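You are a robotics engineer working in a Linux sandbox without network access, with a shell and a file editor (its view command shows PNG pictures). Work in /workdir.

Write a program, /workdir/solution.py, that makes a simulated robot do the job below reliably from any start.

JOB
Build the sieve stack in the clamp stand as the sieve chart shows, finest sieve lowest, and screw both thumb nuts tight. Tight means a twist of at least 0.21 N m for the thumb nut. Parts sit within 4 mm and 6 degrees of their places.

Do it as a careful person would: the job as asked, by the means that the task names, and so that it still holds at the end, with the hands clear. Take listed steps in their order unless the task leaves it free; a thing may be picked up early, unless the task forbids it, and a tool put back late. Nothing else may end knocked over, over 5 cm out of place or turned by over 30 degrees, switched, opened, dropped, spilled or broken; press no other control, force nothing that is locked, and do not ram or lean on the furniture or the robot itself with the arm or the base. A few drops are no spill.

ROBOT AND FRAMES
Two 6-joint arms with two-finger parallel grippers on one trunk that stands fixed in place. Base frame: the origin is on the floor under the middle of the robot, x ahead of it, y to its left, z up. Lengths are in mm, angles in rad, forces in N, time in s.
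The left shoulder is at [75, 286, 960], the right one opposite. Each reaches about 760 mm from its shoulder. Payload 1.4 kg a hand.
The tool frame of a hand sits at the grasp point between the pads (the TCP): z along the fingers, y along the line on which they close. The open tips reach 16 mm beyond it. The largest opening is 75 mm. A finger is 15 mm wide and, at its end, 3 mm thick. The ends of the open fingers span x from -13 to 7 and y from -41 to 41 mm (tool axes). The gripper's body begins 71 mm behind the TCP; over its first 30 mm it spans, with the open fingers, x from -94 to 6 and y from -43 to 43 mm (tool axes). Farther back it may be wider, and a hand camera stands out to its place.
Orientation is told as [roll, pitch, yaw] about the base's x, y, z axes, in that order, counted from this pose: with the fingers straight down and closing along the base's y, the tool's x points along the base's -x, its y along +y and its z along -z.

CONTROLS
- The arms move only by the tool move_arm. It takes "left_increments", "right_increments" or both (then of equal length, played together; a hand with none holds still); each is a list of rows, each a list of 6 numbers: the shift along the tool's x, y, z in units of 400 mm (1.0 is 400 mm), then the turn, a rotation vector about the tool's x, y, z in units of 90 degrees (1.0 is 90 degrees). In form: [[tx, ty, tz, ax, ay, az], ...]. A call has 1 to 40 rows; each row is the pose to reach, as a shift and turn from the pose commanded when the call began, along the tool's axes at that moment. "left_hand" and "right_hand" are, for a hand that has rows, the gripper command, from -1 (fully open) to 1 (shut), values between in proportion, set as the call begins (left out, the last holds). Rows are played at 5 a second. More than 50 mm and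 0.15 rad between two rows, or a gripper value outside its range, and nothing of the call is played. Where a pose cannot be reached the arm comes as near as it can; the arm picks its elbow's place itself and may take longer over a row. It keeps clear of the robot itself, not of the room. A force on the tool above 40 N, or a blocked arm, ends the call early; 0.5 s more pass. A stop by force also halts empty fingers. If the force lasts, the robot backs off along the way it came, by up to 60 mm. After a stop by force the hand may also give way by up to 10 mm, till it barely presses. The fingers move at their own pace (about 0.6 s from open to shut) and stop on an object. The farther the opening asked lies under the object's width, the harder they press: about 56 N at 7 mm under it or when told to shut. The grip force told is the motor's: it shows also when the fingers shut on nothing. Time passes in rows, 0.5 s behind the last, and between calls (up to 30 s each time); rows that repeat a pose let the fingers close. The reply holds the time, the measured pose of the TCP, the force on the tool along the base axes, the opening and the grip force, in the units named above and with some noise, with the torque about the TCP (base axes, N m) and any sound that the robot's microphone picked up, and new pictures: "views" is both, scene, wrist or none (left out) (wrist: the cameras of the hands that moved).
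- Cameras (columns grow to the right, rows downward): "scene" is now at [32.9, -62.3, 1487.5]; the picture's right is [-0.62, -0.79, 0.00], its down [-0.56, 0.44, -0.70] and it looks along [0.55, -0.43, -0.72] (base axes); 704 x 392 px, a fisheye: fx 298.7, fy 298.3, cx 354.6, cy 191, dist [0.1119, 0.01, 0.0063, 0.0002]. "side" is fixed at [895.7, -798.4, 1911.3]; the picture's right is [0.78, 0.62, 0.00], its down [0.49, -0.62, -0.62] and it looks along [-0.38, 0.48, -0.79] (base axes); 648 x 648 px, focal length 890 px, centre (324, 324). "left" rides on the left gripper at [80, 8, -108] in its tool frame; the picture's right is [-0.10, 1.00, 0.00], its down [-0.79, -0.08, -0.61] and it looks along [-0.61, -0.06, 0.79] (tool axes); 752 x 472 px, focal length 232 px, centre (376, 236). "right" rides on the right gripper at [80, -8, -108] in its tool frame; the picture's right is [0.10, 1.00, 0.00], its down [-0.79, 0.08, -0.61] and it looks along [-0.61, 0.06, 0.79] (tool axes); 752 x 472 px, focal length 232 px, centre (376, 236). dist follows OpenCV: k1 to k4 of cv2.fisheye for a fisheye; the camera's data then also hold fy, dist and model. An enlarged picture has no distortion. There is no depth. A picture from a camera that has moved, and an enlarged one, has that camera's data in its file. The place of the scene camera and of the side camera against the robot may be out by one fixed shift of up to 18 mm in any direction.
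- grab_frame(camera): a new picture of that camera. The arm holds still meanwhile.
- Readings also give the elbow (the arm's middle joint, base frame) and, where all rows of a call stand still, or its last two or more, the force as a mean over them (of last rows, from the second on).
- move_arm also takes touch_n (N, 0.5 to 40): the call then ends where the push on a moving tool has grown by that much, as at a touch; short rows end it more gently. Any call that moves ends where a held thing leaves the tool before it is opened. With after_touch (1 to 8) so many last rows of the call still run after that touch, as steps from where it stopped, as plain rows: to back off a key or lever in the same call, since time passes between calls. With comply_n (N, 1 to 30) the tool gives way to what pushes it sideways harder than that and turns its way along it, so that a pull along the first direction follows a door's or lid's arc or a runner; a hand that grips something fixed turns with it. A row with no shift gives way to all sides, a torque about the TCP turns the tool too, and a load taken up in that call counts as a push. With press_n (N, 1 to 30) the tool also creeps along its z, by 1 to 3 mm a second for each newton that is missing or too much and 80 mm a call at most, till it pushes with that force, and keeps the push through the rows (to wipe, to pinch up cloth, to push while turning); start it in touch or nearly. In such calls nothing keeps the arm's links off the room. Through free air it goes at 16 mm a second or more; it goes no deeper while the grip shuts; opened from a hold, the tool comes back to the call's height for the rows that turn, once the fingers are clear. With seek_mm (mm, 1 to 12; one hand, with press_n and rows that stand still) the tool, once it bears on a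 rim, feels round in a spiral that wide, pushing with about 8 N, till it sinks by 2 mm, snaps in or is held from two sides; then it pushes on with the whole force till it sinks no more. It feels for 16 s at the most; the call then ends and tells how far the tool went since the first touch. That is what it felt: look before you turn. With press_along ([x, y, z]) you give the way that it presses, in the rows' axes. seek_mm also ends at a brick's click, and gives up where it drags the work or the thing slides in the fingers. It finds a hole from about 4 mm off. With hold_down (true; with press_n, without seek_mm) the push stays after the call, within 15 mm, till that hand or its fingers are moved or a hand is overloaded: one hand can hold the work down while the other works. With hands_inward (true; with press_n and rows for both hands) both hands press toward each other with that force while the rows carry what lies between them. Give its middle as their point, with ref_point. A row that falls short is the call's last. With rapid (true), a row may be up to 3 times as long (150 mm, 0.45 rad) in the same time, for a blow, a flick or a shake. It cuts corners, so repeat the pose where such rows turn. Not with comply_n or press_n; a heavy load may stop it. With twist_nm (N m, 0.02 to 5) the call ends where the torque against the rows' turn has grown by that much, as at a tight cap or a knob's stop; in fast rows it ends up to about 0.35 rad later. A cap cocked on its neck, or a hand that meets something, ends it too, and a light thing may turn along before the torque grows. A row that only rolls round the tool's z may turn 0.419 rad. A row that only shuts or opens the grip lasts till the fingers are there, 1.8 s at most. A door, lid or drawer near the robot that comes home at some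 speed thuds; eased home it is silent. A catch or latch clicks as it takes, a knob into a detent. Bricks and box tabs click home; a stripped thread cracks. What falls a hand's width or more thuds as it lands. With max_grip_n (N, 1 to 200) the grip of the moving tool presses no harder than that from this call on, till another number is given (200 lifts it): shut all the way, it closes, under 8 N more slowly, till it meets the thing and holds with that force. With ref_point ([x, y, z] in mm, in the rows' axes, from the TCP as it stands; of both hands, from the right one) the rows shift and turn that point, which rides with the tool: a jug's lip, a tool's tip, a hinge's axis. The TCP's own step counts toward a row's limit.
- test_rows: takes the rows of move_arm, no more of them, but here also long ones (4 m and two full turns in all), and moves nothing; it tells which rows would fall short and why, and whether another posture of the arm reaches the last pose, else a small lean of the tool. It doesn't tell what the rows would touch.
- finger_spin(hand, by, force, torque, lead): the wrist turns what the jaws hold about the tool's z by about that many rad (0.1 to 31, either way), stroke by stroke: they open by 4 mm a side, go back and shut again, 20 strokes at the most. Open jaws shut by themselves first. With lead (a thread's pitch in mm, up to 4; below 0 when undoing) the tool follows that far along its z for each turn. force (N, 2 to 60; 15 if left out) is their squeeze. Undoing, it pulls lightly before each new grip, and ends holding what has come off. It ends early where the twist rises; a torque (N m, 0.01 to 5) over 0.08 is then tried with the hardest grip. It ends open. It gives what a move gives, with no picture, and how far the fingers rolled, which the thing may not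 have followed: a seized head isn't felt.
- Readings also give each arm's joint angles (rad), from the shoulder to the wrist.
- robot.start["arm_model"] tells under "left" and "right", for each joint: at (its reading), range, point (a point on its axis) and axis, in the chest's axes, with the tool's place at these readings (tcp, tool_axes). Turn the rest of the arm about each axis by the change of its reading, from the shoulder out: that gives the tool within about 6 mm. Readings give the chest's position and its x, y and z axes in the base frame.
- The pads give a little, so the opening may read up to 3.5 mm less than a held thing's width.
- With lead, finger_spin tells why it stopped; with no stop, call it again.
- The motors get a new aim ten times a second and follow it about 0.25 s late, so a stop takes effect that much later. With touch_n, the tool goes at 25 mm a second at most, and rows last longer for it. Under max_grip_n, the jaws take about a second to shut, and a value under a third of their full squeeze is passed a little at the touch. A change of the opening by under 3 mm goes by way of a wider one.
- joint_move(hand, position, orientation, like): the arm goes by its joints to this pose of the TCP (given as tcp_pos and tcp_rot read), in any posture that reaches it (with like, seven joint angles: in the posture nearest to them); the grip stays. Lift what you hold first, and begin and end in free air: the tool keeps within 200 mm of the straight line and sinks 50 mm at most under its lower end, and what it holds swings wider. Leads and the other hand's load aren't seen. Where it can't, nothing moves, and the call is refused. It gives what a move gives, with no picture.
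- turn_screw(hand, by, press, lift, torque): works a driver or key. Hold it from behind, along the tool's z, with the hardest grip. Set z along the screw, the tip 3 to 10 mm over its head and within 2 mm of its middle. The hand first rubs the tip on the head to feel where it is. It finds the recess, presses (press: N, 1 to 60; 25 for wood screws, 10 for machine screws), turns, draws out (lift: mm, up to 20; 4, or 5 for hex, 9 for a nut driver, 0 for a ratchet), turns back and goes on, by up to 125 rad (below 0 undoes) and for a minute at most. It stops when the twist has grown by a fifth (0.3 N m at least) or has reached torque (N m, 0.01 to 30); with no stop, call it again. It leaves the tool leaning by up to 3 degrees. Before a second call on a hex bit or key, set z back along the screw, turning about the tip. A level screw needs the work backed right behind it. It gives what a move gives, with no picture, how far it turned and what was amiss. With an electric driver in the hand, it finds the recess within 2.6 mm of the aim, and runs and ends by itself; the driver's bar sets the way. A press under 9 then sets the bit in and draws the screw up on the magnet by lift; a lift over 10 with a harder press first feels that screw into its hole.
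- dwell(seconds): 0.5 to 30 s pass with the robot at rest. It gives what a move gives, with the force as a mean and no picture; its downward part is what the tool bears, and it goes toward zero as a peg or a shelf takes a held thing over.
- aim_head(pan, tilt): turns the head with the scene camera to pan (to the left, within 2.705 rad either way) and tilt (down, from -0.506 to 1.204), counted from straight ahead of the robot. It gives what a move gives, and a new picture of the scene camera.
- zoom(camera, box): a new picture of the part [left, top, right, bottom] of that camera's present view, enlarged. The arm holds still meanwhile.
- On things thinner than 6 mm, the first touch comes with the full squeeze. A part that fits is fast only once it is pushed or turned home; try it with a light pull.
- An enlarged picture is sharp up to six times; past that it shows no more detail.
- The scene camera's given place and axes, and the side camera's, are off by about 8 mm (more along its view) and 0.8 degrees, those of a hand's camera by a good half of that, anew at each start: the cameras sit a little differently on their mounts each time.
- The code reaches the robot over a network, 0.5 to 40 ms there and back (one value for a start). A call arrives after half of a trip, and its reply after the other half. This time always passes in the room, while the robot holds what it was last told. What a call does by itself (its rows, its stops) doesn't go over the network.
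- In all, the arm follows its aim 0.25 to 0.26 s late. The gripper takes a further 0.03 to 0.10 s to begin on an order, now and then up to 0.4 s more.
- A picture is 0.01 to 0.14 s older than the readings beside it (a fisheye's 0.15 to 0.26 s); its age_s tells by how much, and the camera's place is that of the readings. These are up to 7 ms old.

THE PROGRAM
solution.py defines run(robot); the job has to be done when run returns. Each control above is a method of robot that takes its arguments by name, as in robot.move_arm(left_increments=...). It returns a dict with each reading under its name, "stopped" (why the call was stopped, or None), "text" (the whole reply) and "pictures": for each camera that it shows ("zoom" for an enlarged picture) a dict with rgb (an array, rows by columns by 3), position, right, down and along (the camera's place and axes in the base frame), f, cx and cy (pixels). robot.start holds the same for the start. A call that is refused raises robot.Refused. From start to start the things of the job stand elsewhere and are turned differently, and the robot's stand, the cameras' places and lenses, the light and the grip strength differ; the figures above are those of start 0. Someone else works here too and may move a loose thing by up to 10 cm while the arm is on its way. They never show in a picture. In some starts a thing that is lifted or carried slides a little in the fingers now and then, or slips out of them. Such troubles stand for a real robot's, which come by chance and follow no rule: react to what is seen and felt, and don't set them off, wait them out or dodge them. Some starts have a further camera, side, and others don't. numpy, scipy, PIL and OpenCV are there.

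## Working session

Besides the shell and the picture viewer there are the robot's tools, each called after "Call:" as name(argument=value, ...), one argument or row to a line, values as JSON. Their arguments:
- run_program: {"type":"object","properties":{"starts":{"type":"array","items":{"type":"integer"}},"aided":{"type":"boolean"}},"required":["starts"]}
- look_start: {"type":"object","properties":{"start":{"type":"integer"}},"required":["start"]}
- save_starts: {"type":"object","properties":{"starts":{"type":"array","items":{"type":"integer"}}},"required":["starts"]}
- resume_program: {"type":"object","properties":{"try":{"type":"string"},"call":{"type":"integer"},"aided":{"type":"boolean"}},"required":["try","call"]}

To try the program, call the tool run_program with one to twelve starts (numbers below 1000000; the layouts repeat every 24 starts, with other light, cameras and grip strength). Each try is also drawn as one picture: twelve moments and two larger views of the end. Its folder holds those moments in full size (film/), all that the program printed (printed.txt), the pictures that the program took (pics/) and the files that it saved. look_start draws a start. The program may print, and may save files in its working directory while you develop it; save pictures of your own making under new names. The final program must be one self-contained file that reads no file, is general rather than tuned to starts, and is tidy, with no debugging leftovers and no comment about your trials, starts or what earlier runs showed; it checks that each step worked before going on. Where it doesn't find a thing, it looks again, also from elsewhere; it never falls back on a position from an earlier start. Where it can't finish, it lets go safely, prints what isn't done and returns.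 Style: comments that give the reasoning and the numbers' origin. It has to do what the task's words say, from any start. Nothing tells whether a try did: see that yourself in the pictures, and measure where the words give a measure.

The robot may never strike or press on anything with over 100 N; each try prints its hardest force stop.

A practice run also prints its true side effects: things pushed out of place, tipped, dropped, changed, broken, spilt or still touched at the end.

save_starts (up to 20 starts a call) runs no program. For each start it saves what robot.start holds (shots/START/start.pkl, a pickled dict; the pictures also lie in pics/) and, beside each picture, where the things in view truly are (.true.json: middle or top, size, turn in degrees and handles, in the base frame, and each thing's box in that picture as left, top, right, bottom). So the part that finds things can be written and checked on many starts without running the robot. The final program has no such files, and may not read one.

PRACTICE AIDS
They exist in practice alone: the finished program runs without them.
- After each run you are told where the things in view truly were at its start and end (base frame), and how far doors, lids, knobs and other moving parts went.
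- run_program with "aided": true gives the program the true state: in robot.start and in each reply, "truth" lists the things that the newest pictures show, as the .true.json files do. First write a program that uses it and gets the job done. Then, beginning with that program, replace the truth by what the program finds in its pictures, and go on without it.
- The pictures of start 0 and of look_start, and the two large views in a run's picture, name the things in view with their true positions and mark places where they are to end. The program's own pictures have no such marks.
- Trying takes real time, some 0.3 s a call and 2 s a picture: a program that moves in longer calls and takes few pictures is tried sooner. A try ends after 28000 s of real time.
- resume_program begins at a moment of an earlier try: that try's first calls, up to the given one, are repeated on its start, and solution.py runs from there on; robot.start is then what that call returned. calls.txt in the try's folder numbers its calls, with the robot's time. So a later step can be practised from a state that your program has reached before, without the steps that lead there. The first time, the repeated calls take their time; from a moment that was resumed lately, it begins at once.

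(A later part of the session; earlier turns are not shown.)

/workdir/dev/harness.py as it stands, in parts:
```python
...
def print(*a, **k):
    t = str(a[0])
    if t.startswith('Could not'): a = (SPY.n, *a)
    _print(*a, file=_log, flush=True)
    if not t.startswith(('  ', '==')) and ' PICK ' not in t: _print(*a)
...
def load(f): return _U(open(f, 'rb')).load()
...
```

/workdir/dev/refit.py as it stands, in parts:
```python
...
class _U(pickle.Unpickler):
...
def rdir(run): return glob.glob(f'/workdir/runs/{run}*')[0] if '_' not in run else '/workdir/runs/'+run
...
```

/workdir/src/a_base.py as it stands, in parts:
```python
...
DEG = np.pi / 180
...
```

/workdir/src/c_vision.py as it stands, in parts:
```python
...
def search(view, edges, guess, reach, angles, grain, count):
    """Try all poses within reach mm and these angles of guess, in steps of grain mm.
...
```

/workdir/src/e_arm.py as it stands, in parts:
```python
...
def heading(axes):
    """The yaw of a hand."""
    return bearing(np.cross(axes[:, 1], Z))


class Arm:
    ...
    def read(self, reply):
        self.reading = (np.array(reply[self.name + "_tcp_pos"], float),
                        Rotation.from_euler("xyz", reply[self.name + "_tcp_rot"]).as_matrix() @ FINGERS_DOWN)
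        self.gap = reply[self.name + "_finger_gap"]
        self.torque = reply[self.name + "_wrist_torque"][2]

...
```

Call:
run_program(
  starts=[144,145,146,147,148,152,153,154,156,160,163,166],
  aided=true,
)

```text
start 144: the program ran to its end; ended at 1773 s after 1023 calls; force stops 0; side effects: none; picture: runs/040_start144/film.png
truly, at the start (base frame, mm): sieve pan middle [571.0, 13.0, 790.0], turned -97.0 degrees; test sieve middle [424.0, 1.0, 790.0], turned -14.0 degrees; test sieve middle [468.0, -374.0, 790.0], turned -65.0 degrees; test sieve middle [527.0, 103.0, 790.0], turned -38.0 degrees; test sieve middle [457.0, -93.0, 790.0], turned -123.0 degrees; test sieve middle [560.0, -290.0, 790.0], turned -87.0 degrees; test sieve middle [417.0, 94.0, 790.0], turned -76.0 degrees; sieve lid middle [449.0, -494.0, 786.0], turned 25.0 degrees; clamp bar middle [396.0, -223.0, 781.0], turned -85.0 degrees; spacer sleeve middle [403.0, -387.0, 783.0], turned -10.0 degrees; spacer sleeve middle [494.0, -4.0, 783.0], turned -66.0 degrees; thumb nut middle [491.0, -290.0, 782.0], turned -104.0 degrees; thumb nut middle [598.0, -370.0, 782.0], turned -17.0 degrees
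truly, at the end (base frame, mm): sieve pan middle [554.0, -131.0, 804.0], turned -139.0 degrees; test sieve middle [554.0, -131.0, 828.0], turned -61.0 degrees; test sieve middle [553.0, -131.0, 852.0], turned -66.0 degrees; test sieve middle [553.0, -132.0, 875.0], turned -89.0 degrees; test sieve middle [552.0, -131.0, 899.0], turned -158.0 degrees; test sieve middle [552.0, -131.0, 923.0], turned -98.0 degrees; test sieve middle [552.0, -131.0, 947.0], turned -125.0 degrees; sieve lid middle [552.0, -131.0, 967.0], turned 49.0 degrees; clamp bar middle [553.0, -130.0, 984.0], turned 72.0 degrees; spacer sleeve middle [535.0, -186.0, 998.0], turned -3.0 degrees; spacer sleeve middle [571.0, -76.0, 998.0], turned -97.0 degrees; thumb nut middle [571.0, -76.0, 1013.0], turned -11.0 degrees; thumb nut middle [535.0, -186.0, 1014.0], turned -17.0 degrees
truly, parts that move: low spot switch turns from -18 (shut) to 18 (open) degrees: 18 at the start, 18 to 18 on the way, 18 at the end; high spot switch turns from -18 (shut) to 18 (open) degrees: 18 at the start, 18 to 18 on the way, 18 at the end; light bar switch turns from -18 (shut) to 18 (open) degrees: 18 at the start, 18 to 18 on the way, 18 at the end
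671 Could not screw the left nut tight: the right hand's camera does not find the stand.
A nut is tight at 0.51 N m.
A nut is tight at 0.62 N m.
left 0
calls 1023 t 1772.7 wall 3035 {'move_arm': (701, 1921), 'aim_head': (4, 7), 'zoom': (318, 355)}

start 145: the program ran to its end; ended at 1908 s after 1121 calls; force stops 0; side effects: none; picture: runs/040_start145/film.png
truly, at the start (base frame, mm): sieve pan middle [481.0, 47.0, 790.0], turned 166.0 degrees; test sieve middle [371.0, 44.0, 790.0], turned -99.0 degrees; test sieve middle [491.0, -449.0, 790.0], turned 13.0 degrees; test sieve middle [473.0, 148.0, 790.0], turned -100.0 degrees; test sieve middle [372.0, -36.0, 790.0], turned -94.0 degrees; test sieve middle [503.0, -340.0, 790.0], turned 129.0 degrees; test sieve middle [367.0, 131.0, 790.0], turned -73.0 degrees; sieve lid middle [384.0, -302.0, 786.0], turned 134.0 degrees; clamp bar middle [362.0, -163.0, 781.0], turned -90.0 degrees; spacer sleeve middle [448.0, -73.0, 783.0], turned -90.0 degrees; spacer sleeve middle [430.0, -121.0, 783.0], turned -134.0 degrees; thumb nut middle [362.0, -393.0, 782.0], turned 28.0 degrees; thumb nut middle [412.0, -173.0, 782.0], turned 162.0 degrees; clamp stand middle [515.0, -90.0, 898.0], turned -90.0 degrees; sieve chart middle [640.0, -215.0, 803.0], turned -90.0 degrees
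truly, at the end (base frame, mm): sieve pan middle [455.0, -66.0, 804.0], turned 111.0 degrees; test sieve middle [456.0, -66.0, 828.0], turned -121.0 degrees; test sieve middle [456.0, -66.0, 852.0], turned -13.0 degrees; test sieve middle [457.0, -66.0, 875.0], turned -144.0 degrees; test sieve middle [457.0, -66.0, 899.0], turned 174.0 degrees; test sieve middle [457.0, -66.0, 923.0], turned 79.0 degrees; test sieve middle [457.0, -65.0, 947.0], turned -168.0 degrees; sieve lid middle [457.0, -66.0, 967.0], turned 99.0 degrees; clamp bar middle [455.0, -66.0, 984.0], turned 33.0 degrees; spacer sleeve middle [503.0, -34.0, 998.0], turned -136.0 degrees; spacer sleeve middle [407.0, -98.0, 998.0], turned 155.0 degrees; thumb nut middle [406.0, -98.0, 1014.0], turned 7.0 degrees; thumb nut middle [503.0, -34.0, 1013.0], turned -171.0 degrees
truly, parts that move: low spot switch turns from -18 (shut) to 18 (open) degrees: 18 at the start, 18 to 18 on the way, 18 at the end; high spot switch turns from -18 (shut) to 18 (open) degrees: 18 at the start, 18 to 18 on the way, 18 at the end; light bar switch turns from -18 (shut) to 18 (open) degrees: 18 at the start, 18 to 18 on the way, 18 at the end
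505 Could not fit the nut: the nut stops 7 mm from its seat.
953 Could not screw the left nut tight: the left hand's camera does not find the stand.
A nut is tight at 0.60 N m.
solution.py:445: RuntimeWarning: divide by zero encountered in divide
  u, v = (np.clip(np.int32(w / z * np.float32(view.f * scale) + np.float32(centre * scale)), 0, n - 1)
solution.py:445: RuntimeWarning: invalid value encountered in cast
  u, v = (np.clip(np.int32(w / z * np.float32(view.f * scale) + np.float32(centre * scale)), 0, n - 1)
A nut is tight at 0.65 N m.
left 0
calls 1121 t 1907.9 wall 3273 {'move_arm': (754, 2039), 'aim_head': (5, 9), 'zoom': (362, 374)}

start 146: the program ran to its end; ended at 1757 s after 1007 calls; force stops 0; side effects: none; picture: runs/040_start146/film.png
truly, at the start (base frame, mm): sieve pan middle [608.0, 46.0, 790.0], turned 169.0 degrees; test sieve middle [516.0, 44.0, 790.0], turned 92.0 degrees; test sieve middle [594.0, -392.0, 790.0], turned 106.0 degrees; test sieve middle [577.0, 159.0, 790.0], turned 31.0 degrees; test sieve middle [470.0, -69.0, 790.0], turned -88.0 degrees; test sieve middle [564.0, -280.0, 790.0], turned 106.0 degrees; test sieve middle [475.0, 131.0, 790.0], turned 66.0 degrees; sieve lid middle [410.0, -324.0, 786.0], turned 77.0 degrees; clamp bar middle [418.0, -194.0, 781.0], turned -97.0 degrees; spacer sleeve middle [423.0, 53.0, 783.0], turned 28.0 degrees; spacer sleeve middle [470.0, -168.0, 783.0], turned -69.0 degrees; thumb nut middle [483.0, -271.0, 782.0], turned -162.0 degrees; thumb nut middle [403.0, -397.0, 782.0], turned -148.0 degrees; clamp stand middle [565.0, -90.0, 898.0], turned -90.0 degrees
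truly, at the end (base frame, mm): sieve pan middle [570.0, -93.0, 804.0], turned -152.0 degrees; test sieve middle [569.0, -93.0, 828.0], turned 54.0 degrees; test sieve middle [569.0, -93.0, 852.0], turned 114.0 degrees; test sieve middle [569.0, -94.0, 875.0], turned 21.0 degrees; test sieve middle [569.0, -94.0, 899.0], turned -118.0 degrees; test sieve middle [570.0, -94.0, 923.0], turned 107.0 degrees; test sieve middle [569.0, -94.0, 947.0], turned 27.0 degrees; sieve lid middle [569.0, -93.0, 967.0], turned 95.0 degrees; clamp bar middle [569.0, -92.0, 984.0], turned 79.0 degrees; spacer sleeve middle [580.0, -36.0, 998.0], turned -4.0 degrees; spacer sleeve middle [559.0, -149.0, 998.0], turned -86.0 degrees; thumb nut middle [580.0, -36.0, 1013.0], turned -57.0 degrees; thumb nut middle [559.0, -150.0, 1014.0], turned -125.0 degrees
truly, parts that move: low spot switch turns from -18 (shut) to 18 (open) degrees: 18 at the start, 18 to 18 on the way, 18 at the end; high spot switch turns from -18 (shut) to 18 (open) degrees: 18 at the start, 18 to 18 on the way, 18 at the end; light bar switch turns from -18 (shut) to 18 (open) degrees: 18 at the start, 18 to 18 on the way, 18 at the end
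A nut is tight at 0.54 N m.
904 Could not screw the right nut tight: the right hand's camera does not find the stand.
A nut is tight at 0.61 N m.
left 0
calls 1007 t 1757.5 wall 3127 {'move_arm': (698, 2041), 'aim_head': (4, 10), 'zoom': (305, 334)}

start 147: the program ran to its end; ended at 1905 s after 1078 calls; force stops 0; side effects: none; picture: runs/040_start147/film.png
truly, at the start (base frame, mm): sieve pan middle [489.0, 188.0, 790.0], turned -10.0 degrees; test sieve middle [383.0, 203.0, 790.0], turned 162.0 degrees; test sieve middle [487.0, -175.0, 790.0], turned -88.0 degrees; test sieve middle [473.0, 277.0, 790.0], turned -176.0 degrees; test sieve middle [335.0, 112.0, 790.0], turned -86.0 degrees; test sieve middle [467.0, -78.0, 790.0], turned -88.0 degrees; test sieve middle [378.0, 295.0, 790.0], turned 129.0 degrees; sieve lid middle [362.0, -254.0, 786.0], turned -122.0 degrees; clamp bar middle [310.0, -65.0, 781.0], turned 93.0 degrees; spacer sleeve middle [378.0, -3.0, 783.0], turned 175.0 degrees; spacer sleeve middle [376.0, 44.0, 783.0], turned 30.0 degrees; thumb nut middle [487.0, -274.0, 782.0], turned 20.0 degrees; thumb nut middle [357.0, -178.0, 782.0], turned 4.0 degrees; clamp stand middle [465.0, 60.0, 898.0], turned -90.0 degrees; sieve chart middle [577.0, -26.0, 803.0], turned -89.0 degrees
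truly, at the end (base frame, mm): sieve pan middle [484.0, 102.0, 804.0], turned -46.0 degrees; test sieve middle [483.0, 102.0, 828.0], turned 127.0 degrees; test sieve middle [483.0, 103.0, 852.0], turned -142.0 degrees; test sieve middle [483.0, 103.0, 875.0], turned 135.0 degrees; test sieve middle [483.0, 103.0, 899.0], turned -100.0 degrees; test sieve middle [484.0, 103.0, 923.0], turned -146.0 degrees; test sieve middle [483.0, 103.0, 947.0], turned 70.0 degrees; sieve lid middle [483.0, 103.0, 967.0], turned -150.0 degrees; clamp bar middle [484.0, 102.0, 984.0], turned 46.0 degrees; spacer sleeve middle [443.0, 60.0, 998.0], turned 121.0 degrees; spacer sleeve middle [524.0, 144.0, 997.0], turned -21.0 degrees; thumb nut middle [444.0, 59.0, 1014.0], turned 9.0 degrees; thumb nut middle [523.0, 143.0, 1013.0], turned 41.0 degrees
truly, parts that move: low spot switch turns from -18 (shut) to 18 (open) degrees: 18 at the start, 18 to 18 on the way, 18 at the end; light bar switch turns from -18 (shut) to 18 (open) degrees: 18 at the start, 18 to 18 on the way, 18 at the end; high spot switch turns from -18 (shut) to 18 (open) degrees: 18 at the start, 18 to 18 on the way, 18 at the end
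85 Could not fit the 0.25 mm sieve: the 0.25 mm sieve is not where it was seen before.
883 Could not screw the left nut tight: the left hand's camera does not find the stand.
A nut is tight at 0.55 N m.
A nut is tight at 0.64 N m.
left 0
calls 1078 t 1905.1 wall 3320 {'move_arm': (735, 2141), 'aim_head': (5, 9), 'zoom': (338, 373)}

start 148: the program ran to its end; ended at 1852 s after 1034 calls; force stops 0; side effects: none; picture: runs/040_start148/film.png
truly, at the start (base frame, mm): sieve pan middle [509.0, 138.0, 790.0], turned -87.0 degrees; test sieve middle [406.0, 145.0, 790.0], turned -111.0 degrees; test sieve middle [546.0, -213.0, 790.0], turned 87.0 degrees; test sieve middle [543.0, 232.0, 790.0], turned 0.0 degrees; test sieve middle [396.0, 55.0, 790.0], turned -106.0 degrees; test sieve middle [516.0, -115.0, 790.0], turned -95.0 degrees; test sieve middle [447.0, 239.0, 790.0], turned -88.0 degrees; sieve lid middle [371.0, -310.0, 786.0], turned -5.0 degrees; clamp bar middle [372.0, -83.0, 781.0], turned -92.0 degrees; spacer sleeve middle [448.0, -177.0, 783.0], turned -60.0 degrees; spacer sleeve middle [367.0, -216.0, 783.0], turned 123.0 degrees; thumb nut middle [438.0, -98.0, 782.0], turned 20.0 degrees; thumb nut middle [532.0, -351.0, 782.0], turned 110.0 degrees; clamp stand middle [515.0, 10.0, 898.0], turned -90.0 degrees; sieve chart middle [645.0, -54.0, 803.0], turned -91.0 degrees
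truly, at the end (base frame, mm): sieve pan middle [537.0, -9.0, 804.0], turned -67.0 degrees; test sieve middle [537.0, -9.0, 828.0], turned -84.0 degrees; test sieve middle [537.0, -9.0, 852.0], turned 96.0 degrees; test sieve middle [536.0, -9.0, 875.0], turned 10.0 degrees; test sieve middle [536.0, -9.0, 899.0], turned -68.0 degrees; test sieve middle [536.0, -9.0, 923.0], turned -86.0 degrees; test sieve middle [537.0, -10.0, 947.0], turned -87.0 degrees; sieve lid middle [537.0, -9.0, 967.0], turned 31.0 degrees; clamp bar middle [538.0, -8.0, 984.0], turned -80.0 degrees; spacer sleeve middle [527.0, 49.0, 998.0], turned -24.0 degrees; spacer sleeve middle [548.0, -65.0, 999.0], turned 158.0 degrees; thumb nut middle [527.0, 49.0, 1013.0], turned 132.0 degrees; thumb nut middle [549.0, -65.0, 1014.0], turned 156.0 degrees
truly, parts that move: low spot switch turns from -18 (shut) to 18 (open) degrees: 18 at the start, 18 to 18 on the way, 18 at the end; high spot switch turns from -18 (shut) to 18 (open) degrees: 18 at the start, 18 to 18 on the way, 18 at the end; light bar switch turns from -18 (shut) to 18 (open) degrees: 18 at the start, 18 to 18 on the way, 18 at the end
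622 Could not run the right nut down: the fingers do not come to rest around the nut.
A nut is tight at 0.45 N m.
A nut is tight at 0.49 N m.
left 0
calls 1034 t 1852.5 wall 3234 {'move_arm': (697, 2057), 'aim_head': (4, 9), 'zoom': (333, 376)}

start 152: the program ran to its end; ended at 1785 s after 1039 calls; force stops 0; side effects: none; picture: runs/040_start152/film.png
truly, at the start (base frame, mm): sieve pan middle [560.0, 35.0, 790.0], turned -84.0 degrees; test sieve middle [388.0, 47.0, 790.0], turned -97.0 degrees; test sieve middle [398.0, -360.0, 790.0], turned 124.0 degrees; test sieve middle [523.0, 121.0, 790.0], turned 101.0 degrees; test sieve middle [410.0, -36.0, 790.0], turned -98.0 degrees; test sieve middle [508.0, -215.0, 790.0], turned 163.0 degrees; test sieve middle [380.0, 138.0, 790.0], turned -80.0 degrees; sieve lid middle [417.0, -264.0, 786.0], turned -160.0 degrees; clamp bar middle [342.0, -223.0, 781.0], turned -87.0 degrees; spacer sleeve middle [429.0, -140.0, 783.0], turned -123.0 degrees; spacer sleeve middle [459.0, 42.0, 783.0], turned 54.0 degrees; thumb nut middle [531.0, -328.0, 782.0], turned -40.0 degrees; thumb nut middle [490.0, -428.0, 782.0], turned -129.0 degrees; clamp stand middle [515.0, -90.0, 898.0], turned -90.0 degrees; sieve chart middle [634.0, -219.0, 803.0], turned -94.0 degrees
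truly, at the end (base frame, mm): sieve pan middle [465.0, -92.0, 804.0], turned -108.0 degrees; test sieve middle [466.0, -92.0, 828.0], turned -111.0 degrees; test sieve middle [466.0, -92.0, 852.0], turned 94.0 degrees; test sieve middle [467.0, -92.0, 875.0], turned 80.0 degrees; test sieve middle [466.0, -92.0, 899.0], turned -168.0 degrees; test sieve middle [465.0, -92.0, 923.0], turned 123.0 degrees; test sieve middle [465.0, -92.0, 947.0], turned -158.0 degrees; sieve lid middle [465.0, -92.0, 967.0], turned 175.0 degrees; clamp bar middle [465.0, -91.0, 984.0], turned 45.0 degrees; spacer sleeve middle [424.0, -133.0, 998.0], turned -166.0 degrees; spacer sleeve middle [505.0, -50.0, 998.0], turned 6.0 degrees; thumb nut middle [505.0, -50.0, 1013.0], turned 50.0 degrees; thumb nut middle [424.0, -134.0, 1014.0], turned -138.0 degrees
truly, parts that move: low spot switch turns from -18 (shut) to 18 (open) degrees: 18 at the start, 18 to 18 on the way, 18 at the end; light bar switch turns from -18 (shut) to 18 (open) degrees: 18 at the start, 18 to 18 on the way, 18 at the end; high spot switch turns from -18 (shut) to 18 (open) degrees: 18 at the start, 18 to 18 on the way, 18 at the end
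879 Could not screw the left nut tight: the left hand's camera does not find the stand.
A nut is tight at 0.58 N m.
A nut is tight at 0.46 N m.
left 0
calls 1039 t 1784.8 wall 3196 {'move_arm': (708, 2045), 'aim_head': (4, 7), 'zoom': (327, 357)}

start 153: the program ran to its end; ended at 1848 s after 1073 calls; force stops 0; side effects: none; picture: runs/040_start153/film.png
truly, at the start (base frame, mm): sieve pan middle [573.0, 31.0, 790.0], turned -87.0 degrees; test sieve middle [436.0, 77.0, 790.0], turned 168.0 degrees; test sieve middle [572.0, -412.0, 790.0], turned -51.0 degrees; test sieve middle [576.0, 150.0, 790.0], turned 170.0 degrees; test sieve middle [430.0, -18.0, 790.0], turned 105.0 degrees; test sieve middle [573.0, -215.0, 790.0], turned -91.0 degrees; test sieve middle [397.0, 157.0, 790.0], turned 90.0 degrees; sieve lid middle [408.0, -416.0, 786.0], turned -22.0 degrees; clamp bar middle [426.0, -193.0, 781.0], turned -103.0 degrees; spacer sleeve middle [491.0, -245.0, 783.0], turned 159.0 degrees; spacer sleeve middle [577.0, -310.0, 783.0], turned -93.0 degrees; thumb nut middle [448.0, -331.0, 782.0], turned 37.0 degrees; thumb nut middle [515.0, -319.0, 782.0], turned 64.0 degrees; clamp stand middle [565.0, -90.0, 898.0], turned -90.0 degrees
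truly, at the end (base frame, mm): sieve pan middle [551.0, -81.0, 804.0], turned -96.0 degrees; test sieve middle [551.0, -81.0, 828.0], turned 114.0 degrees; test sieve middle [551.0, -81.0, 852.0], turned -53.0 degrees; test sieve middle [550.0, -81.0, 875.0], turned 149.0 degrees; test sieve middle [550.0, -81.0, 899.0], turned 57.0 degrees; test sieve middle [550.0, -81.0, 923.0], turned -103.0 degrees; test sieve middle [549.0, -81.0, 947.0], turned 35.0 degrees; sieve lid middle [549.0, -80.0, 967.0], turned 3.0 degrees; clamp bar middle [551.0, -80.0, 984.0], turned 72.0 degrees; spacer sleeve middle [569.0, -25.0, 998.0], turned 164.0 degrees; spacer sleeve middle [533.0, -136.0, 998.0], turned -94.0 degrees; thumb nut middle [534.0, -136.0, 1014.0], turned 42.0 degrees; thumb nut middle [569.0, -25.0, 1013.0], turned 154.0 degrees
truly, parts that move: high spot switch turns from -18 (shut) to 18 (open) degrees: 18 at the start, 18 to 18 on the way, 18 at the end; low spot switch turns from -18 (shut) to 18 (open) degrees: 18 at the start, 18 to 18 on the way, 18 at the end; light bar switch turns from -18 (shut) to 18 (open) degrees: 18 at the start, 18 to 18 on the way, 18 at the end
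751 Could not screw the left nut tight: the nut is not to be seen on its rod.
A nut is tight at 0.57 N m.
A nut is tight at 0.50 N m.
left 0
calls 1073 t 1848.3 wall 3168 {'move_arm': (741, 1985), 'aim_head': (4, 8), 'zoom': (328, 354)}

start 154: the program ran to its end; ended at 1791 s after 1028 calls; force stops 0; side effects: none; picture: runs/040_start154/film.png
truly, at the start (base frame, mm): sieve pan middle [606.0, 138.0, 790.0], turned -94.0 degrees; test sieve middle [441.0, 164.0, 790.0], turned -88.0 degrees; test sieve middle [564.0, -275.0, 790.0], turned 14.0 degrees; test sieve middle [580.0, 219.0, 790.0], turned -78.0 degrees; test sieve middle [447.0, 38.0, 790.0], turned -84.0 degrees; test sieve middle [565.0, -131.0, 790.0], turned -115.0 degrees; test sieve middle [460.0, 250.0, 790.0], turned -155.0 degrees; sieve lid middle [457.0, -224.0, 786.0], turned -104.0 degrees; clamp bar middle [415.0, -82.0, 781.0], turned -93.0 degrees; spacer sleeve middle [407.0, 105.0, 783.0], turned 99.0 degrees; spacer sleeve middle [593.0, -200.0, 783.0], turned -146.0 degrees; thumb nut middle [421.0, -310.0, 782.0], turned 42.0 degrees; thumb nut middle [468.0, -116.0, 782.0], turned 166.0 degrees; clamp stand middle [565.0, 10.0, 898.0], turned -90.0 degrees
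truly, at the end (base frame, mm): sieve pan middle [569.0, -7.0, 804.0], turned -107.0 degrees; test sieve middle [568.0, -8.0, 828.0], turned -107.0 degrees; test sieve middle [568.0, -7.0, 852.0], turned -9.0 degrees; test sieve middle [568.0, -7.0, 875.0], turned -106.0 degrees; test sieve middle [568.0, -6.0, 899.0], turned -89.0 degrees; test sieve middle [568.0, -6.0, 923.0], turned -150.0 degrees; test sieve middle [568.0, -6.0, 947.0], turned 163.0 degrees; sieve lid middle [569.0, -6.0, 967.0], turned -120.0 degrees; clamp bar middle [570.0, -6.0, 984.0], turned -119.0 degrees; spacer sleeve middle [597.0, 44.0, 998.0], turned 70.0 degrees; spacer sleeve middle [541.0, -57.0, 998.0], turned -159.0 degrees; thumb nut middle [542.0, -58.0, 1014.0], turned 42.0 degrees; thumb nut middle [597.0, 44.0, 1013.0], turned -119.0 degrees
truly, parts that move: low spot switch turns from -18 (shut) to 18 (open) degrees: 18 at the start, 18 to 18 on the way, 18 at the end; light bar switch turns from -18 (shut) to 18 (open) degrees: 18 at the start, 18 to 18 on the way, 18 at the end
A nut is tight at 0.37 N m.
952 Could not screw the right nut tight: the nut is not to be seen on its rod.
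A nut is tight at 0.29 N m.
left 0
calls 1028 t 1790.9 wall 3034 {'move_arm': (709, 1936), 'aim_head': (4, 10), 'zoom': (315, 337)}

start 156: the program ran to its end; ended at 1057 s after 718 calls; force stops 0; side effects: none; picture: runs/040_start156/film.png
truly, at the start (base frame, mm): sieve pan middle [612.0, 142.0, 790.0], turned 13.0 degrees; test sieve middle [434.0, 155.0, 790.0], turned 7.0 degrees; test sieve middle [620.0, -215.0, 790.0], turned -90.0 degrees; test sieve middle [613.0, 230.0, 790.0], turned -71.0 degrees; test sieve middle [482.0, 56.0, 790.0], turned -77.0 degrees; test sieve middle [612.0, -139.0, 790.0], turned -95.0 degrees; test sieve middle [523.0, 216.0, 790.0], turned -6.0 degrees; sieve lid middle [489.0, -216.0, 786.0], turned -81.0 degrees; clamp bar middle [501.0, -71.0, 781.0], turned -58.0 degrees; spacer sleeve middle [416.0, -137.0, 783.0], turned 138.0 degrees; spacer sleeve middle [540.0, 133.0, 783.0], turned -2.0 degrees; thumb nut middle [557.0, -237.0, 782.0], turned -125.0 degrees; thumb nut middle [542.0, -318.0, 782.0], turned -118.0 degrees; clamp stand middle [615.0, 10.0, 898.0], turned -90.0 degrees
truly, at the end (base frame, mm): sieve pan middle [615.0, 10.0, 804.0], turned 23.0 degrees; test sieve middle [614.0, 10.0, 828.0], turned 22.0 degrees; test sieve middle [615.0, 10.0, 852.0], turned -85.0 degrees; test sieve middle [614.0, 11.0, 876.0], turned -71.0 degrees; test sieve middle [614.0, 11.0, 900.0], turned -54.0 degrees; test sieve middle [614.0, 11.0, 924.0], turned -91.0 degrees; test sieve middle [615.0, 12.0, 948.0], turned -16.0 degrees; sieve lid middle [615.0, 12.0, 968.0], turned -53.0 degrees; clamp bar middle [615.0, 11.0, 1002.0], turned 90.0 degrees; spacer sleeve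 middle [416.0, -137.0, 783.0], turned 138.0 degrees; spacer sleeve middle [540.0, 133.0, 783.0], turned -2.0 degrees; thumb nut middle [557.0, -237.0, 782.0], turned -125.0 degrees; thumb nut middle [542.0, -318.0, 782.0], turned -118.0 degrees
truly, parts that move: low spot switch turns from -18 (shut) to 18 (open) degrees: 18 at the start, 18 to 18 on the way, 18 at the end; light bar switch turns from -18 (shut) to 18 (open) degrees: 18 at the start, 18 to 18 on the way, 18 at the end; high spot switch turns from -18 (shut) to 18 (open) degrees: 18 at the start, 18 to 18 on the way, 18 at the end
169 Could not fit the 0.25 mm sieve: the 0.25 mm sieve stops 7 mm from its seat.
489 Could not fit the bar: the bar does not sit on its seat.
522 Could not fit the bar: the bar is not to be seen.
555 Could not fit the bar: the bar is not to be seen.
588 Could not fit the bar: the bar is not to be seen.
617 Could not fit the bar: the left arm has no free way.
649 Could not fit the bar: the bar is not to be seen.
682 Could not fit the bar: the bar is not to be seen.
715 Could not fit the bar: the bar is not to be seen.
left 10
calls 718 t 1056.6 wall 1925 {'move_arm': (371, 720), 'aim_head': (9, 19), 'zoom': (338, 430)}

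start 160: the program ran to its end; ended at 1730 s after 1034 calls; force stops 0; side effects: none; picture: runs/040_start160/film.png
truly, at the start (base frame, mm): sieve pan middle [513.0, 50.0, 790.0], turned 10.0 degrees; test sieve middle [406.0, 45.0, 790.0], turned -94.0 degrees; test sieve middle [538.0, -348.0, 790.0], turned -2.0 degrees; test sieve middle [525.0, 143.0, 790.0], turned 35.0 degrees; test sieve middle [403.0, -35.0, 790.0], turned -102.0 degrees; test sieve middle [445.0, -230.0, 790.0], turned -100.0 degrees; test sieve middle [418.0, 145.0, 790.0], turned -89.0 degrees; sieve lid middle [375.0, -412.0, 786.0], turned 113.0 degrees; clamp bar middle [363.0, -168.0, 781.0], turned -84.0 degrees; spacer sleeve middle [331.0, 59.0, 783.0], turned 30.0 degrees; spacer sleeve middle [476.0, -334.0, 783.0], turned 133.0 degrees; thumb nut middle [516.0, -242.0, 782.0], turned -89.0 degrees; thumb nut middle [336.0, -308.0, 782.0], turned -27.0 degrees; clamp stand middle [515.0, -90.0, 898.0], turned -90.0 degrees
truly, at the end (base frame, mm): sieve pan middle [529.0, -89.0, 804.0], turned 29.0 degrees; test sieve middle [529.0, -89.0, 828.0], turned -63.0 degrees; test sieve middle [529.0, -89.0, 852.0], turned 20.0 degrees; test sieve middle [530.0, -89.0, 875.0], turned 47.0 degrees; test sieve middle [530.0, -89.0, 899.0], turned -125.0 degrees; test sieve middle [530.0, -89.0, 923.0], turned -98.0 degrees; test sieve middle [530.0, -89.0, 947.0], turned -116.0 degrees; sieve lid middle [530.0, -89.0, 967.0], turned 160.0 degrees; clamp bar middle [529.0, -88.0, 984.0], turned 95.0 degrees; spacer sleeve middle [524.0, -31.0, 997.0], turned 16.0 degrees; spacer sleeve middle [535.0, -146.0, 999.0], turned 153.0 degrees; thumb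 nut middle [523.0, -31.0, 1013.0], turned -16.0 degrees; thumb nut middle [535.0, -147.0, 1014.0], turned -2.0 degrees
truly, parts that move: low spot switch turns from -18 (shut) to 18 (open) degrees: 18 at the start, 18 to 18 on the way, 18 at the end; high spot switch turns from -18 (shut) to 18 (open) degrees: 18 at the start, 18 to 18 on the way, 18 at the end; light bar switch turns from -18 (shut) to 18 (open) degrees: 18 at the start, 18 to 18 on the way, 18 at the end
367 Could not fit the sleeve: the sleeve is not where it was seen before.
A nut is tight at 0.70 N m.
A nut is tight at 0.50 N m.
left 0
calls 1034 t 1730.0 wall 3177 {'move_arm': (721, 2125), 'aim_head': (4, 7), 'zoom': (309, 325)}

start 163: the program ran to its end; ended at 1569 s after 906 calls; force stops 0; side effects: none; picture: runs/040_start163/film.png
truly, at the start (base frame, mm): sieve pan middle [558.0, 4.0, 790.0], turned -93.0 degrees; test sieve middle [442.0, -5.0, 790.0], turned 15.0 degrees; test sieve middle [477.0, -354.0, 790.0], turned -90.0 degrees; test sieve middle [519.0, 96.0, 790.0], turned -75.0 degrees; test sieve middle [381.0, -93.0, 790.0], turned -84.0 degrees; test sieve middle [481.0, -270.0, 790.0], turned -88.0 degrees; test sieve middle [361.0, 82.0, 790.0], turned -166.0 degrees; sieve lid middle [372.0, -394.0, 786.0], turned -54.0 degrees; clamp bar middle [350.0, -213.0, 781.0], turned -94.0 degrees; spacer sleeve middle [436.0, -197.0, 783.0], turned 179.0 degrees; spacer sleeve middle [547.0, -472.0, 783.0], turned -99.0 degrees; thumb nut middle [443.0, 69.0, 782.0], turned -142.0 degrees; thumb nut middle [500.0, -453.0, 782.0], turned -92.0 degrees; clamp stand middle [515.0, -140.0, 898.0], turned -90.0 degrees
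truly, at the end (base frame, mm): sieve pan middle [515.0, -140.0, 804.0], turned -96.0 degrees; test sieve middle [515.0, -139.0, 828.0], turned -11.0 degrees; test sieve middle [514.0, -140.0, 852.0], turned -76.0 degrees; test sieve middle [514.0, -140.0, 875.0], turned -113.0 degrees; test sieve middle [514.0, -141.0, 899.0], turned -104.0 degrees; test sieve middle [514.0, -140.0, 923.0], turned -85.0 degrees; test sieve middle [514.0, -140.0, 947.0], turned 158.0 degrees; sieve lid middle [515.0, -140.0, 967.0], turned -19.0 degrees; clamp bar middle [514.0, -139.0, 984.0], turned 88.0 degrees; spacer sleeve middle [517.0, -82.0, 998.0], turned -176.0 degrees; spacer sleeve middle [512.0, -197.0, 999.0], turned -68.0 degrees; thumb nut middle [517.0, -82.0, 1013.0], turned -74.0 degrees; thumb nut middle [513.0, -198.0, 1014.0], turned -62.0 degrees
truly, parts that move: low spot switch turns from -18 (shut) to 18 (open) degrees: 18 at the start, 18 to 18 on the way, 18 at the end; light bar switch turns from -18 (shut) to 18 (open) degrees: 18 at the start, 18 to 18 on the way, 18 at the end; high spot switch turns from -18 (shut) to 18 (open) degrees: 18 at the start, 18 to 18 on the way, 18 at the end
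A nut is tight at 0.27 N m.
A nut is tight at 0.43 N m.
left 0
calls 906 t 1569.2 wall 2847 {'move_arm': (623, 1810), 'aim_head': (3, 7), 'zoom': (280, 311)}

start 166: the program ran to its end; ended at 2039 s after 1188 calls; force stops 0; side effects: none; picture: runs/040_start166/film.png
truly, at the start (base frame, mm): sieve pan middle [502.0, -4.0, 790.0], turned 56.0 degrees; test sieve middle [407.0, -47.0, 790.0], turned 157.0 degrees; test sieve middle [455.0, -476.0, 790.0], turned 73.0 degrees; test sieve middle [545.0, 96.0, 790.0], turned -44.0 degrees; test sieve middle [471.0, -142.0, 790.0], turned 13.0 degrees; test sieve middle [575.0, -290.0, 790.0], turned 173.0 degrees; test sieve middle [456.0, 94.0, 790.0], turned -89.0 degrees; sieve lid middle [487.0, -369.0, 786.0], turned 89.0 degrees; clamp bar middle [401.0, -211.0, 781.0], turned -83.0 degrees; spacer sleeve middle [562.0, -364.0, 783.0], turned -115.0 degrees; spacer sleeve middle [482.0, -207.0, 783.0], turned -83.0 degrees; thumb nut middle [589.0, -435.0, 782.0], turned 39.0 degrees; thumb nut middle [391.0, -381.0, 782.0], turned -89.0 degrees; clamp stand middle [565.0, -140.0, 898.0], turned -90.0 degrees
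truly, at the end (base frame, mm): sieve pan middle [554.0, -135.0, 804.0], turned 21.0 degrees; test sieve middle [555.0, -135.0, 828.0], turned 119.0 degrees; test sieve middle [555.0, -135.0, 852.0], turned 91.0 degrees; test sieve middle [555.0, -136.0, 875.0], turned -90.0 degrees; test sieve middle [554.0, -136.0, 899.0], turned -15.0 degrees; test sieve middle [554.0, -136.0, 923.0], turned 165.0 degrees; test sieve middle [553.0, -136.0, 947.0], turned -134.0 degrees; sieve lid middle [553.0, -136.0, 967.0], turned 103.0 degrees; clamp bar middle [555.0, -134.0, 984.0], turned 77.0 degrees; spacer sleeve middle [541.0, -190.0, 999.0], turned -117.0 degrees; spacer sleeve middle [568.0, -77.0, 998.0], turned -88.0 degrees; thumb nut middle [542.0, -191.0, 1014.0], turned 52.0 degrees; thumb nut middle [567.0, -78.0, 1013.0], turned 15.0 degrees
truly, parts that move: low spot switch turns from -18 (shut) to 18 (open) degrees: 18 at the start, 18 to 18 on the way, 18 at the end; high spot switch turns from -18 (shut) to 18 (open) degrees: 18 at the start, 18 to 18 on the way, 18 at the end; light bar switch turns from -18 (shut) to 18 (open) degrees: 18 at the start, 18 to 18 on the way, 18 at the end
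380 Could not fit the bar: the left hand's camera does not find the stand.
A nut is tight at 0.53 N m.
974 Could not screw the right nut tight: the right arm falls short.
1004 Could not screw the right nut tight: the right arm falls short.
1034 Could not screw the right nut tight: the right arm falls short.
1064 Could not screw the right nut tight: the right arm falls short.
A nut is tight at 0.74 N m.
left 0
calls 1188 t 2038.6 wall 3523 {'move_arm': (806, 2175), 'aim_head': (8, 18), 'zoom': (374, 399)}
```

```bash
cd /workdir; cp -r src src_old8
cat > dev/hs.py <<'E'
# stand motion per stroke in an aided run
import re,sys,numpy as np
for run in sys.argv[1:]:
    out=run+':'; last=None
    for l in open(f'/workdir/runs/{run}/log.txt'):
        if 'rehearsed' in l:
            m=re.search(r'(\d+) rehearsed (\w+) \[\s*(\S+).* (\S+)\s*\] \[',l); out+=f'\n {m[1]} {m[2][0]} {float(m[3]):.0f}..{float(m[4]):.0f}:'
        m=re.search(r'(\d+) h (\S+) .*st \(\[(-?\d+), (-?\d+)\], (-?\d+)',l)
        if m:
            p=np.array([int(m[i]) for i in (3,4,5)])
            d=p-last if last is not None else 0*p; last=p
            out+=' .' if not d.any() else ' %d,%d,%d'%tuple(d)
        if ' firm ' in l: out+=' F'
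        if 'Could not' in l and last is not None: out+=' X'
    print(out)
E
python3 dev/hs.py 040_start{145,147,152,154,148,163,144}
```

```text
040_start145:
 620 r 77..-50: . 1,-1,1 . . 3,-1,3 . . . . . . . . . . . .
 728 l 12..-100: . . 2,1,1 1,1,2 1,0,0 1,1,1 . 0,0,1 0,1,0 . 1,0,0 0,0,1 . 1,1,1 . 2,1,1 0,1,1 1,0,1 0,1,0 . F 1,1,2 F 1,1,1 F 1,1,0 F . F . F X
 992 l 13..-104: -74,13,-71 . F
 1046 l 6..-116: -2,2,-3 F . F -1,0,0 F
040_start147:
 536 r 92..-30: . . . 1,0,1 2,-1,2 3,-2,2 . . . . . . . . . .
 641 l 37..-90: 6,3,-5 4,3,-2 3,1,-3 2,1,2 1,0,-1 1,1,0 1,0,0 . 2,1,-1 1,1,-1 1,0,0 1,1,-2 1,1,0 1,0,-1 . 2,0,-1 0,1,0 . F 1,0,0 F 2,1,-1 F -1,2,-2 F -3,5,-8 F X
 922 l 25..-87: -12,22,-21 . F
 974 l 29..-98: -1,0,-1 F . F . F . F
040_start152:
 544 r 83..-49: . . . . . . . . . 0,-1,0 . . . 2,-1,2 . . .
 652 l 13..-94: . 1,0,0 . . 0,1,0 . . . 1,0,0 . . . . 0,1,0 . 1,0,0 . . . . . F 1,1,1 F . F 1,0,1 F . F . X
 920 l 14..-98: -57,-3,-48 . F
 973 l 4..-108: . F . F
040_start154:
 553 r 81..-36: . . . . . . . . . . . . . . . . . .
 664 l 31..-86: . 0,0,-1 1,0,0 . . . . . . . 1,0,-1 . 0,1,0 . . . . . F 1,0,-1 F . F . F . F . F
 905 r 80..-37: -10,-3,-9 F 1,-2,-2 F X
 991 r 71..-36: 6,-6,-7 F
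040_start148:
 547 r 82..-40: . 1,-1,-1 4,-3,3 4,-3,4 0,0,-1 1,0,0 . 3,-3,3 . 4,-4,3 X
 661 r 72..-40: 0,-1,0 4,-2,3 . . . . . . .
 731 l 27..-90: 1,1,0 . . 0,0,-1 0,0,1 . . . . . . . . . 0,0,-1 . . . F 1,1,1 F . F 0,1,0 F 1,0,0 F
 951 r 77..-40: -3,-2,-3 F 1,0,0 F . F
040_start163:
 495 r 71..-56: . . . . . . . . . . . . . . . . .
 602 l 11..-101: . 1,0,0 . . . 0,0,1 . . . . . 0,1,0 1,0,0 1,1,1 . . . . . F 1,0,1 F 1,1,1 F . F 0,0,-1 F
 828 r 74..-58: -5,-3,-4 F . F
040_start144:
 523 r 72..-55: . . . . . . . . . . . . . 0,-1,0 . . .
 628 r 67..-40: . -1,1,-1 . -3,2,-3 . -2,1,-2 -3,2,-3 X
 711 l 5..-87: -3,4,-4 . . . . . . . . . . . . . . . F 1,1,0 F 0,0,1 F . F 1,0,0 F -1,0,0 F
 949 r 78..-54: -2,1,-3 F 1,-2,-2 F
```

```bash
cd /workdir && export OMP_NUM_THREADS=1 OPENBLAS_NUM_THREADS=1; cat > dev/tq.py <<'E'
exec(open('/workdir/dev/refit.py').read().split("if __name__")[0])
np.set_printoptions(precision=0,suppress=True,legacy='1.25')
M=_U(open(rdir(sys.argv[1])+'/moves.pkl','rb')).load()
for n,name,aim,rd,gap,F,T,(k,g) in M:
    if int(sys.argv[2])<=n<=int(sys.argv[3]): print(n,f'yaw {heading(rd[1])/DEG:.0f} lag {(heading(rd[1])-heading(aim[1]))/DEG:.1f} gap {gap}','p',(rd[0]).round().astype(int),'F',np.round(F).astype(int),'T',np.round(100*np.array(T)).astype(int))
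E
python3 dev/tq.py 040_start145 936 953; python3 dev/tq.py 040_start152 862 879; for s in 145 152 147 154 163; do echo $s; grep -E " firm |rehearsed" runs/040_start$s/log.txt | sed -E 's/\[.*\] \[/[/' | cut -c1-110; done
```

```text
936 yaw -27 lag 0.5 gap 26.5 p [ 502  -28 1027] F [ 6 -4 10] T [ 2 -2 29]
937 yaw -34 lag 0.2 gap 26.0 p [ 504  -30 1026] F [ 4 -4  9] T [ 0 -8 27]
938 yaw -42 lag -0.3 gap 25.9 p [ 504  -29 1026] F [ 2 -4 10] T [ 1  5 22]
939 yaw -50 lag -1.1 gap 26.0 p [ 505  -31 1024] F [ 1 -5 12] T [15 14 23]
940 yaw -57 lag -1.4 gap 26.0 p [ 505  -32 1024] F [ 1 -5 12] T [-1 -1 22]
941 yaw -65 lag -1.9 gap 26.0 p [ 505  -31 1023] F [-1 -6 12] T [15  6 27]
942 yaw -72 lag -2.5 gap 26.0 p [ 505  -32 1022] F [-1 -5 12] T [ 9  5 26]
943 yaw -80 lag -3.0 gap 26.0 p [ 505  -32 1020] F [-2 -6 12] T [18  1 26]
944 yaw -87 lag -3.6 gap 26.0 p [ 505  -32 1018] F [-3 -6 12] T [ 9  0 24]
945 yaw -95 lag -4.1 gap 26.0 p [ 506  -31 1017] F [-4 -4 11] T [11 -5 27]
946 yaw -96 lag -0.4 gap 26.0 p [ 505  -32 1021] F [-4 -3  0] T [19 -1 15]
947 yaw -95 lag -0.2 gap 46.2 p [ 507  -30 1022] F [ 0 -1  0] T [-3  2 -2]
948 yaw 18 lag 0.7 gap 46.2 p [ 505  -33 1032] F [ 2 -3  0] T [ 6 -3  4]
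951 yaw 18 lag 0.7 gap 46.2 p [ 505  -33 1032] F [ 1 -3  0] T [2 2 7]
952 yaw -6 lag 0.8 gap 46.2 p [ 504  -30 1032] F [ 2 -3  0] T [-1  3  2]
953 yaw -6 lag -0.5 gap 46.2 p [ 428    6 1031] F [ 2 -1 -1] T [-1 -3 -6]
862 yaw -14 lag 2.2 gap 26.3 p [ 518  -27 1006] F [ 5 -4 10] T [10 13 33]
864 yaw -22 lag 0.9 gap 26.4 p [ 518  -30 1005] F [ 6 -6 10] T [  8 -10  27]
865 yaw -29 lag 0.1 gap 26.4 p [ 516  -32 1005] F [ 4 -6 11] T [  9 -10  29]
866 yaw -36 lag -0.6 gap 26.4 p [ 515  -33 1004] F [ 3 -6 11] T [ 8 -6 27]
867 yaw -44 lag -1.7 gap 26.4 p [ 514  -33 1004] F [ 0 -6 10] T [-13 -21  28]
868 yaw -51 lag -2.2 gap 26.4 p [ 513  -33 1004] F [ 0 -7 12] T [-5 -2 28]
869 yaw -58 lag -2.9 gap 26.4 p [ 512  -34 1004] F [-2 -6 11] T [-15  -8  30]
872 yaw -59 lag -2.1 gap 26.4 p [ 511  -36 1011] F [ 1 -5  1] T [11  7 17]
873 yaw -59 lag -1.4 gap 46.7 p [ 514  -33 1010] F [ 2 -3  0] T [-1  1 -3]
874 yaw -59 lag -1.4 gap 46.7 p [ 514  -33 1010] F [ 0 -1  0] T [-5  2 -3]
875 yaw -26 lag -3.4 gap 46.6 p [ 510  -35 1005] F [-5  0 -2] T [  3 -10 -15]
876 yaw -25 lag -3.2 gap 46.6 p [ 511  -35 1005] F [-5  0  0] T [-3 -4 -9]
877 yaw -25 lag -3.3 gap 46.6 p [ 512  -35 1005] F [-6  0  0] T [  3   1 -12]
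878 yaw -25 lag -3.4 gap 46.6 p [ 513  -35 1005] F [-5  0 -1] T [ 2 -5 -9]
879 yaw -22 lag -0.8 gap 46.3 p [ 443   10 1009] F [ 2 -1  0] T [ 3  4 -6]
145
  620 rehearsed right [0.05, 0.01, 0.04, 0.03, 0.0, -0.01]
  728 rehearsed left [0.04, 0.03, 0.02, 0.04, 0.05, 0.01]
  841 firm False 1 3 4 1 1 4 2 5 1 5 1 1 -0 -1 1 2 3 1 -1 Fz 12.7
  862 firm False -2 -1 4 4 1 2 3 6 4 2 1 2 1 2 -3 -1 1 4 -3 Fz 12.0
  883 firm False -4 5 1 4 4 3 4 1 5 3 1 1 -0 -0 3 1 5 2 1 Fz 12.8
  904 firm False 2 1 9 10 7 9 8 10 7 9 4 5 8 8 9 5 6 -1 -2 Fz 11.2
  925 firm False 7 9 11 11 14 14 13 18 14 17 16 11 19 20 10 17 15 10 -1 Fz 13.5
  947 firm False -2 -0 16 17 10 27 25 26 24 19 20 19 24 23 23 21 24 12 -5 Fz 10.9
  992 rehearsed left [0.03, 0.04, 0.01, 0.06, 0.05, 0.0]
  1004 firm True 8 22 25 31 60 56 -0 Fz 10.6
  1046 rehearsed left [0.05, 0.02, 0.01, -0.02, 0.04, 0.03]
  1067 firm False 1 4 13 10 13 12 13 11 9 10 7 11 10 13 10 9 11 10 2 Fz 11.9
  1089 firm False 5 4 17 15 17 19 15 18 20 16 18 14 17 13 10 12 32 37 -0 Fz 11.5
  1097 firm True 3 -0 20 65 50 4 Fz 9.2
152
  544 rehearsed right [0.04, 0.05, 0.06, 0.01, 0.01, 0.0]
  652 rehearsed left [0.04, 0.01, 0.03, 0.06, 0.04, 0.03]
  770 firm False -2 -1 -1 0 2 2 4 4 2 6 2 2 4 5 4 4 5 2 -2 Fz 9.7
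  791 firm False -1 -6 2 2 2 2 4 0 4 2 4 5 4 8 4 5 4 4 2 Fz 12.3
  812 firm False 2 2 2 2 5 -1 4 2 6 4 5 4 4 4 5 6 8 4 -1 Fz 12.0
  833 firm False -1 4 4 4 8 6 14 8 12 6 12 10 12 14 11 11 12 8 2 Fz 11.6
  854 firm False -11 -2 10 12 11 12 12 16 16 12 18 14 16 18 16 16 18 14 5 Fz 12.4
  920 rehearsed left [0.05, 0.04, 0.04, 0.0, 0.03, 0.03]
  930 firm True -6 -2 20 58 58 -0 Fz 10.7
  973 rehearsed left [0.01, -0.01, 0.03, 0.03, 0.06, 0.06]
  994 firm False 3 2 3 12 7 5 11 14 13 10 12 10 11 13 11 12 10 9 0 Fz 11.4
  1015 firm True 5 -2 6 17 14 20 16 15 13 17 18 22 19 23 25 23 46 40 3 Fz 12.3
147
  536 rehearsed right [0.06, 0.04, 0.01, 0.02, 0.06, -0.01]
  641 rehearsed left [0.0, 0.04, 0.0, 0.01, 0.06, 0.0]
  768 firm False 2 2 -1 5 6 3 3 2 5 5 -1 6 4 2 6 8 7 6 7 -1 6 0 0 Fz 10.7
  793 firm False 4 2 3 7 4 4 -1 4 3 5 6 11 10 5 4 7 9 6 3 7 -3 4 1 Fz 10.5
  820 firm False 2 -2 7 5 5 3 0 4 2 4 3 6 4 7 6 9 6 10 6 9 5 3 -4 Fz 11.3
  847 firm False -1 -3 5 6 7 10 9 6 7 10 9 11 10 11 9 12 9 13 12 10 12 0 -2 Fz 13.3
  877 firm False 2 -5 9 13 8 8 7 8 10 13 19 11 21 19 21 22 18 22 20 18 17 14 -2 Fz 12.7
  922 rehearsed left [0.05, 0.02, -0.02, 0.05, 0.03, 0.01]
  932 firm True 2 5 21 55 53 3 Fz 11.2
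  974 rehearsed left [0.03, 0.01, 0.04, 0.04, 0.04, 0.04]
  998 firm False -7 3 9 10 11 13 12 13 12 11 14 10 14 14 11 6 12 17 7 10 -3 2 Fz 10.5
  1022 firm False -2 -6 14 14 13 19 16 14 10 13 16 16 13 13 18 19 13 16 15 15 -5 -3 Fz 10.3
  1047 firm False -2 -6 15 15 18 19 23 15 19 24 18 20 18 16 21 20 22 26 22 42 2 -3 Fz 11.2
  1054 firm True 5 5 64 32 -2 Fz 10.3
154
  553 rehearsed right [-0.01, 0.0, 0.04, 0.05, 0.06, 0.06]
  664 rehearsed left [0.04, 0.06, 0.02, 0.05, 0.01, 0.05]
  767 firm False 1 1 3 2 2 3 5 3 3 -1 5 4 4 -4 3 4 3 3 -6 Fz 12.4
  788 firm False 2 -2 3 3 -1 5 1 3 2 4 3 0 2 1 1 2 5 0 1 Fz 11.3
  809 firm False 0 3 2 0 2 4 4 3 2 0 4 5 1 2 4 0 4 -1 -3 Fz 11.7
  830 firm False 1 -5 0 2 4 7 4 0 6 7 7 9 9 8 5 14 13 1 -7 Fz 11.8
  851 firm False 5 3 10 9 13 15 12 11 13 13 17 13 19 21 13 14 19 6 -3 Fz 12.8
  864 firm True 3 -2 19 21 17 37 36 32 -3 Fz 11.3
  905 rehearsed right [0.04, 0.01, 0.04, 0.04, 0.04, 0.03]
  926 firm False 3 11 14 16 16 13 11 14 14 11 13 10 9 14 8 8 4 15 -5 Fz 12.3
  947 firm False -5 9 11 8 19 -1 18 19 16 14 13 12 16 13 14 12 21 10 -0 Fz 12.0
  991 rehearsed right [0.05, 0.06, 0.02, 0.04, 0.02, 0.02]
  1003 firm True 8 8 16 22 2 22 29 16 -5 Fz 11.6
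163
  495 rehearsed right [0.03, -0.01, 0.05, 0.02, 0.03, 0.02]
  602 rehearsed left [0.05, 0.02, 0.03, 0.01, 0.04, 0.02]
  710 firm False 1 2 5 5 4 5 3 5 1 0 0 3 3 -4 2 3 -11 4 -2 Fz 10.1
  731 firm False -2 -1 2 7 5 3 -1 5 1 3 3 0 2 -1 -1 -2 -10 -5 1 Fz 10.0
  752 firm False 7 4 9 4 4 7 5 5 8 5 7 7 9 5 7 8 5 4 -2 Fz 10.8
  773 firm False 5 10 10 12 12 12 19 15 13 16 14 17 14 15 11 9 -4 5 1 Fz 9.5
  786 firm True 5 10 17 21 23 21 20 27 1 -1 Fz 10.6
  828 rehearsed right [0.03, 0.03, 0.03, 0.03, 0.0, 0.01]
  854 firm False 2 -2 13 8 14 15 15 16 13 14 14 15 16 17 18 14 13 17 13 12 14 11 11 -0 Fz 11.3
  881 firm True -5 10 16 16 16 22 18 12 18 18 17 20 17 20 19 20 23 20 18 14 28 43 49 -5 Fz 10.8
```

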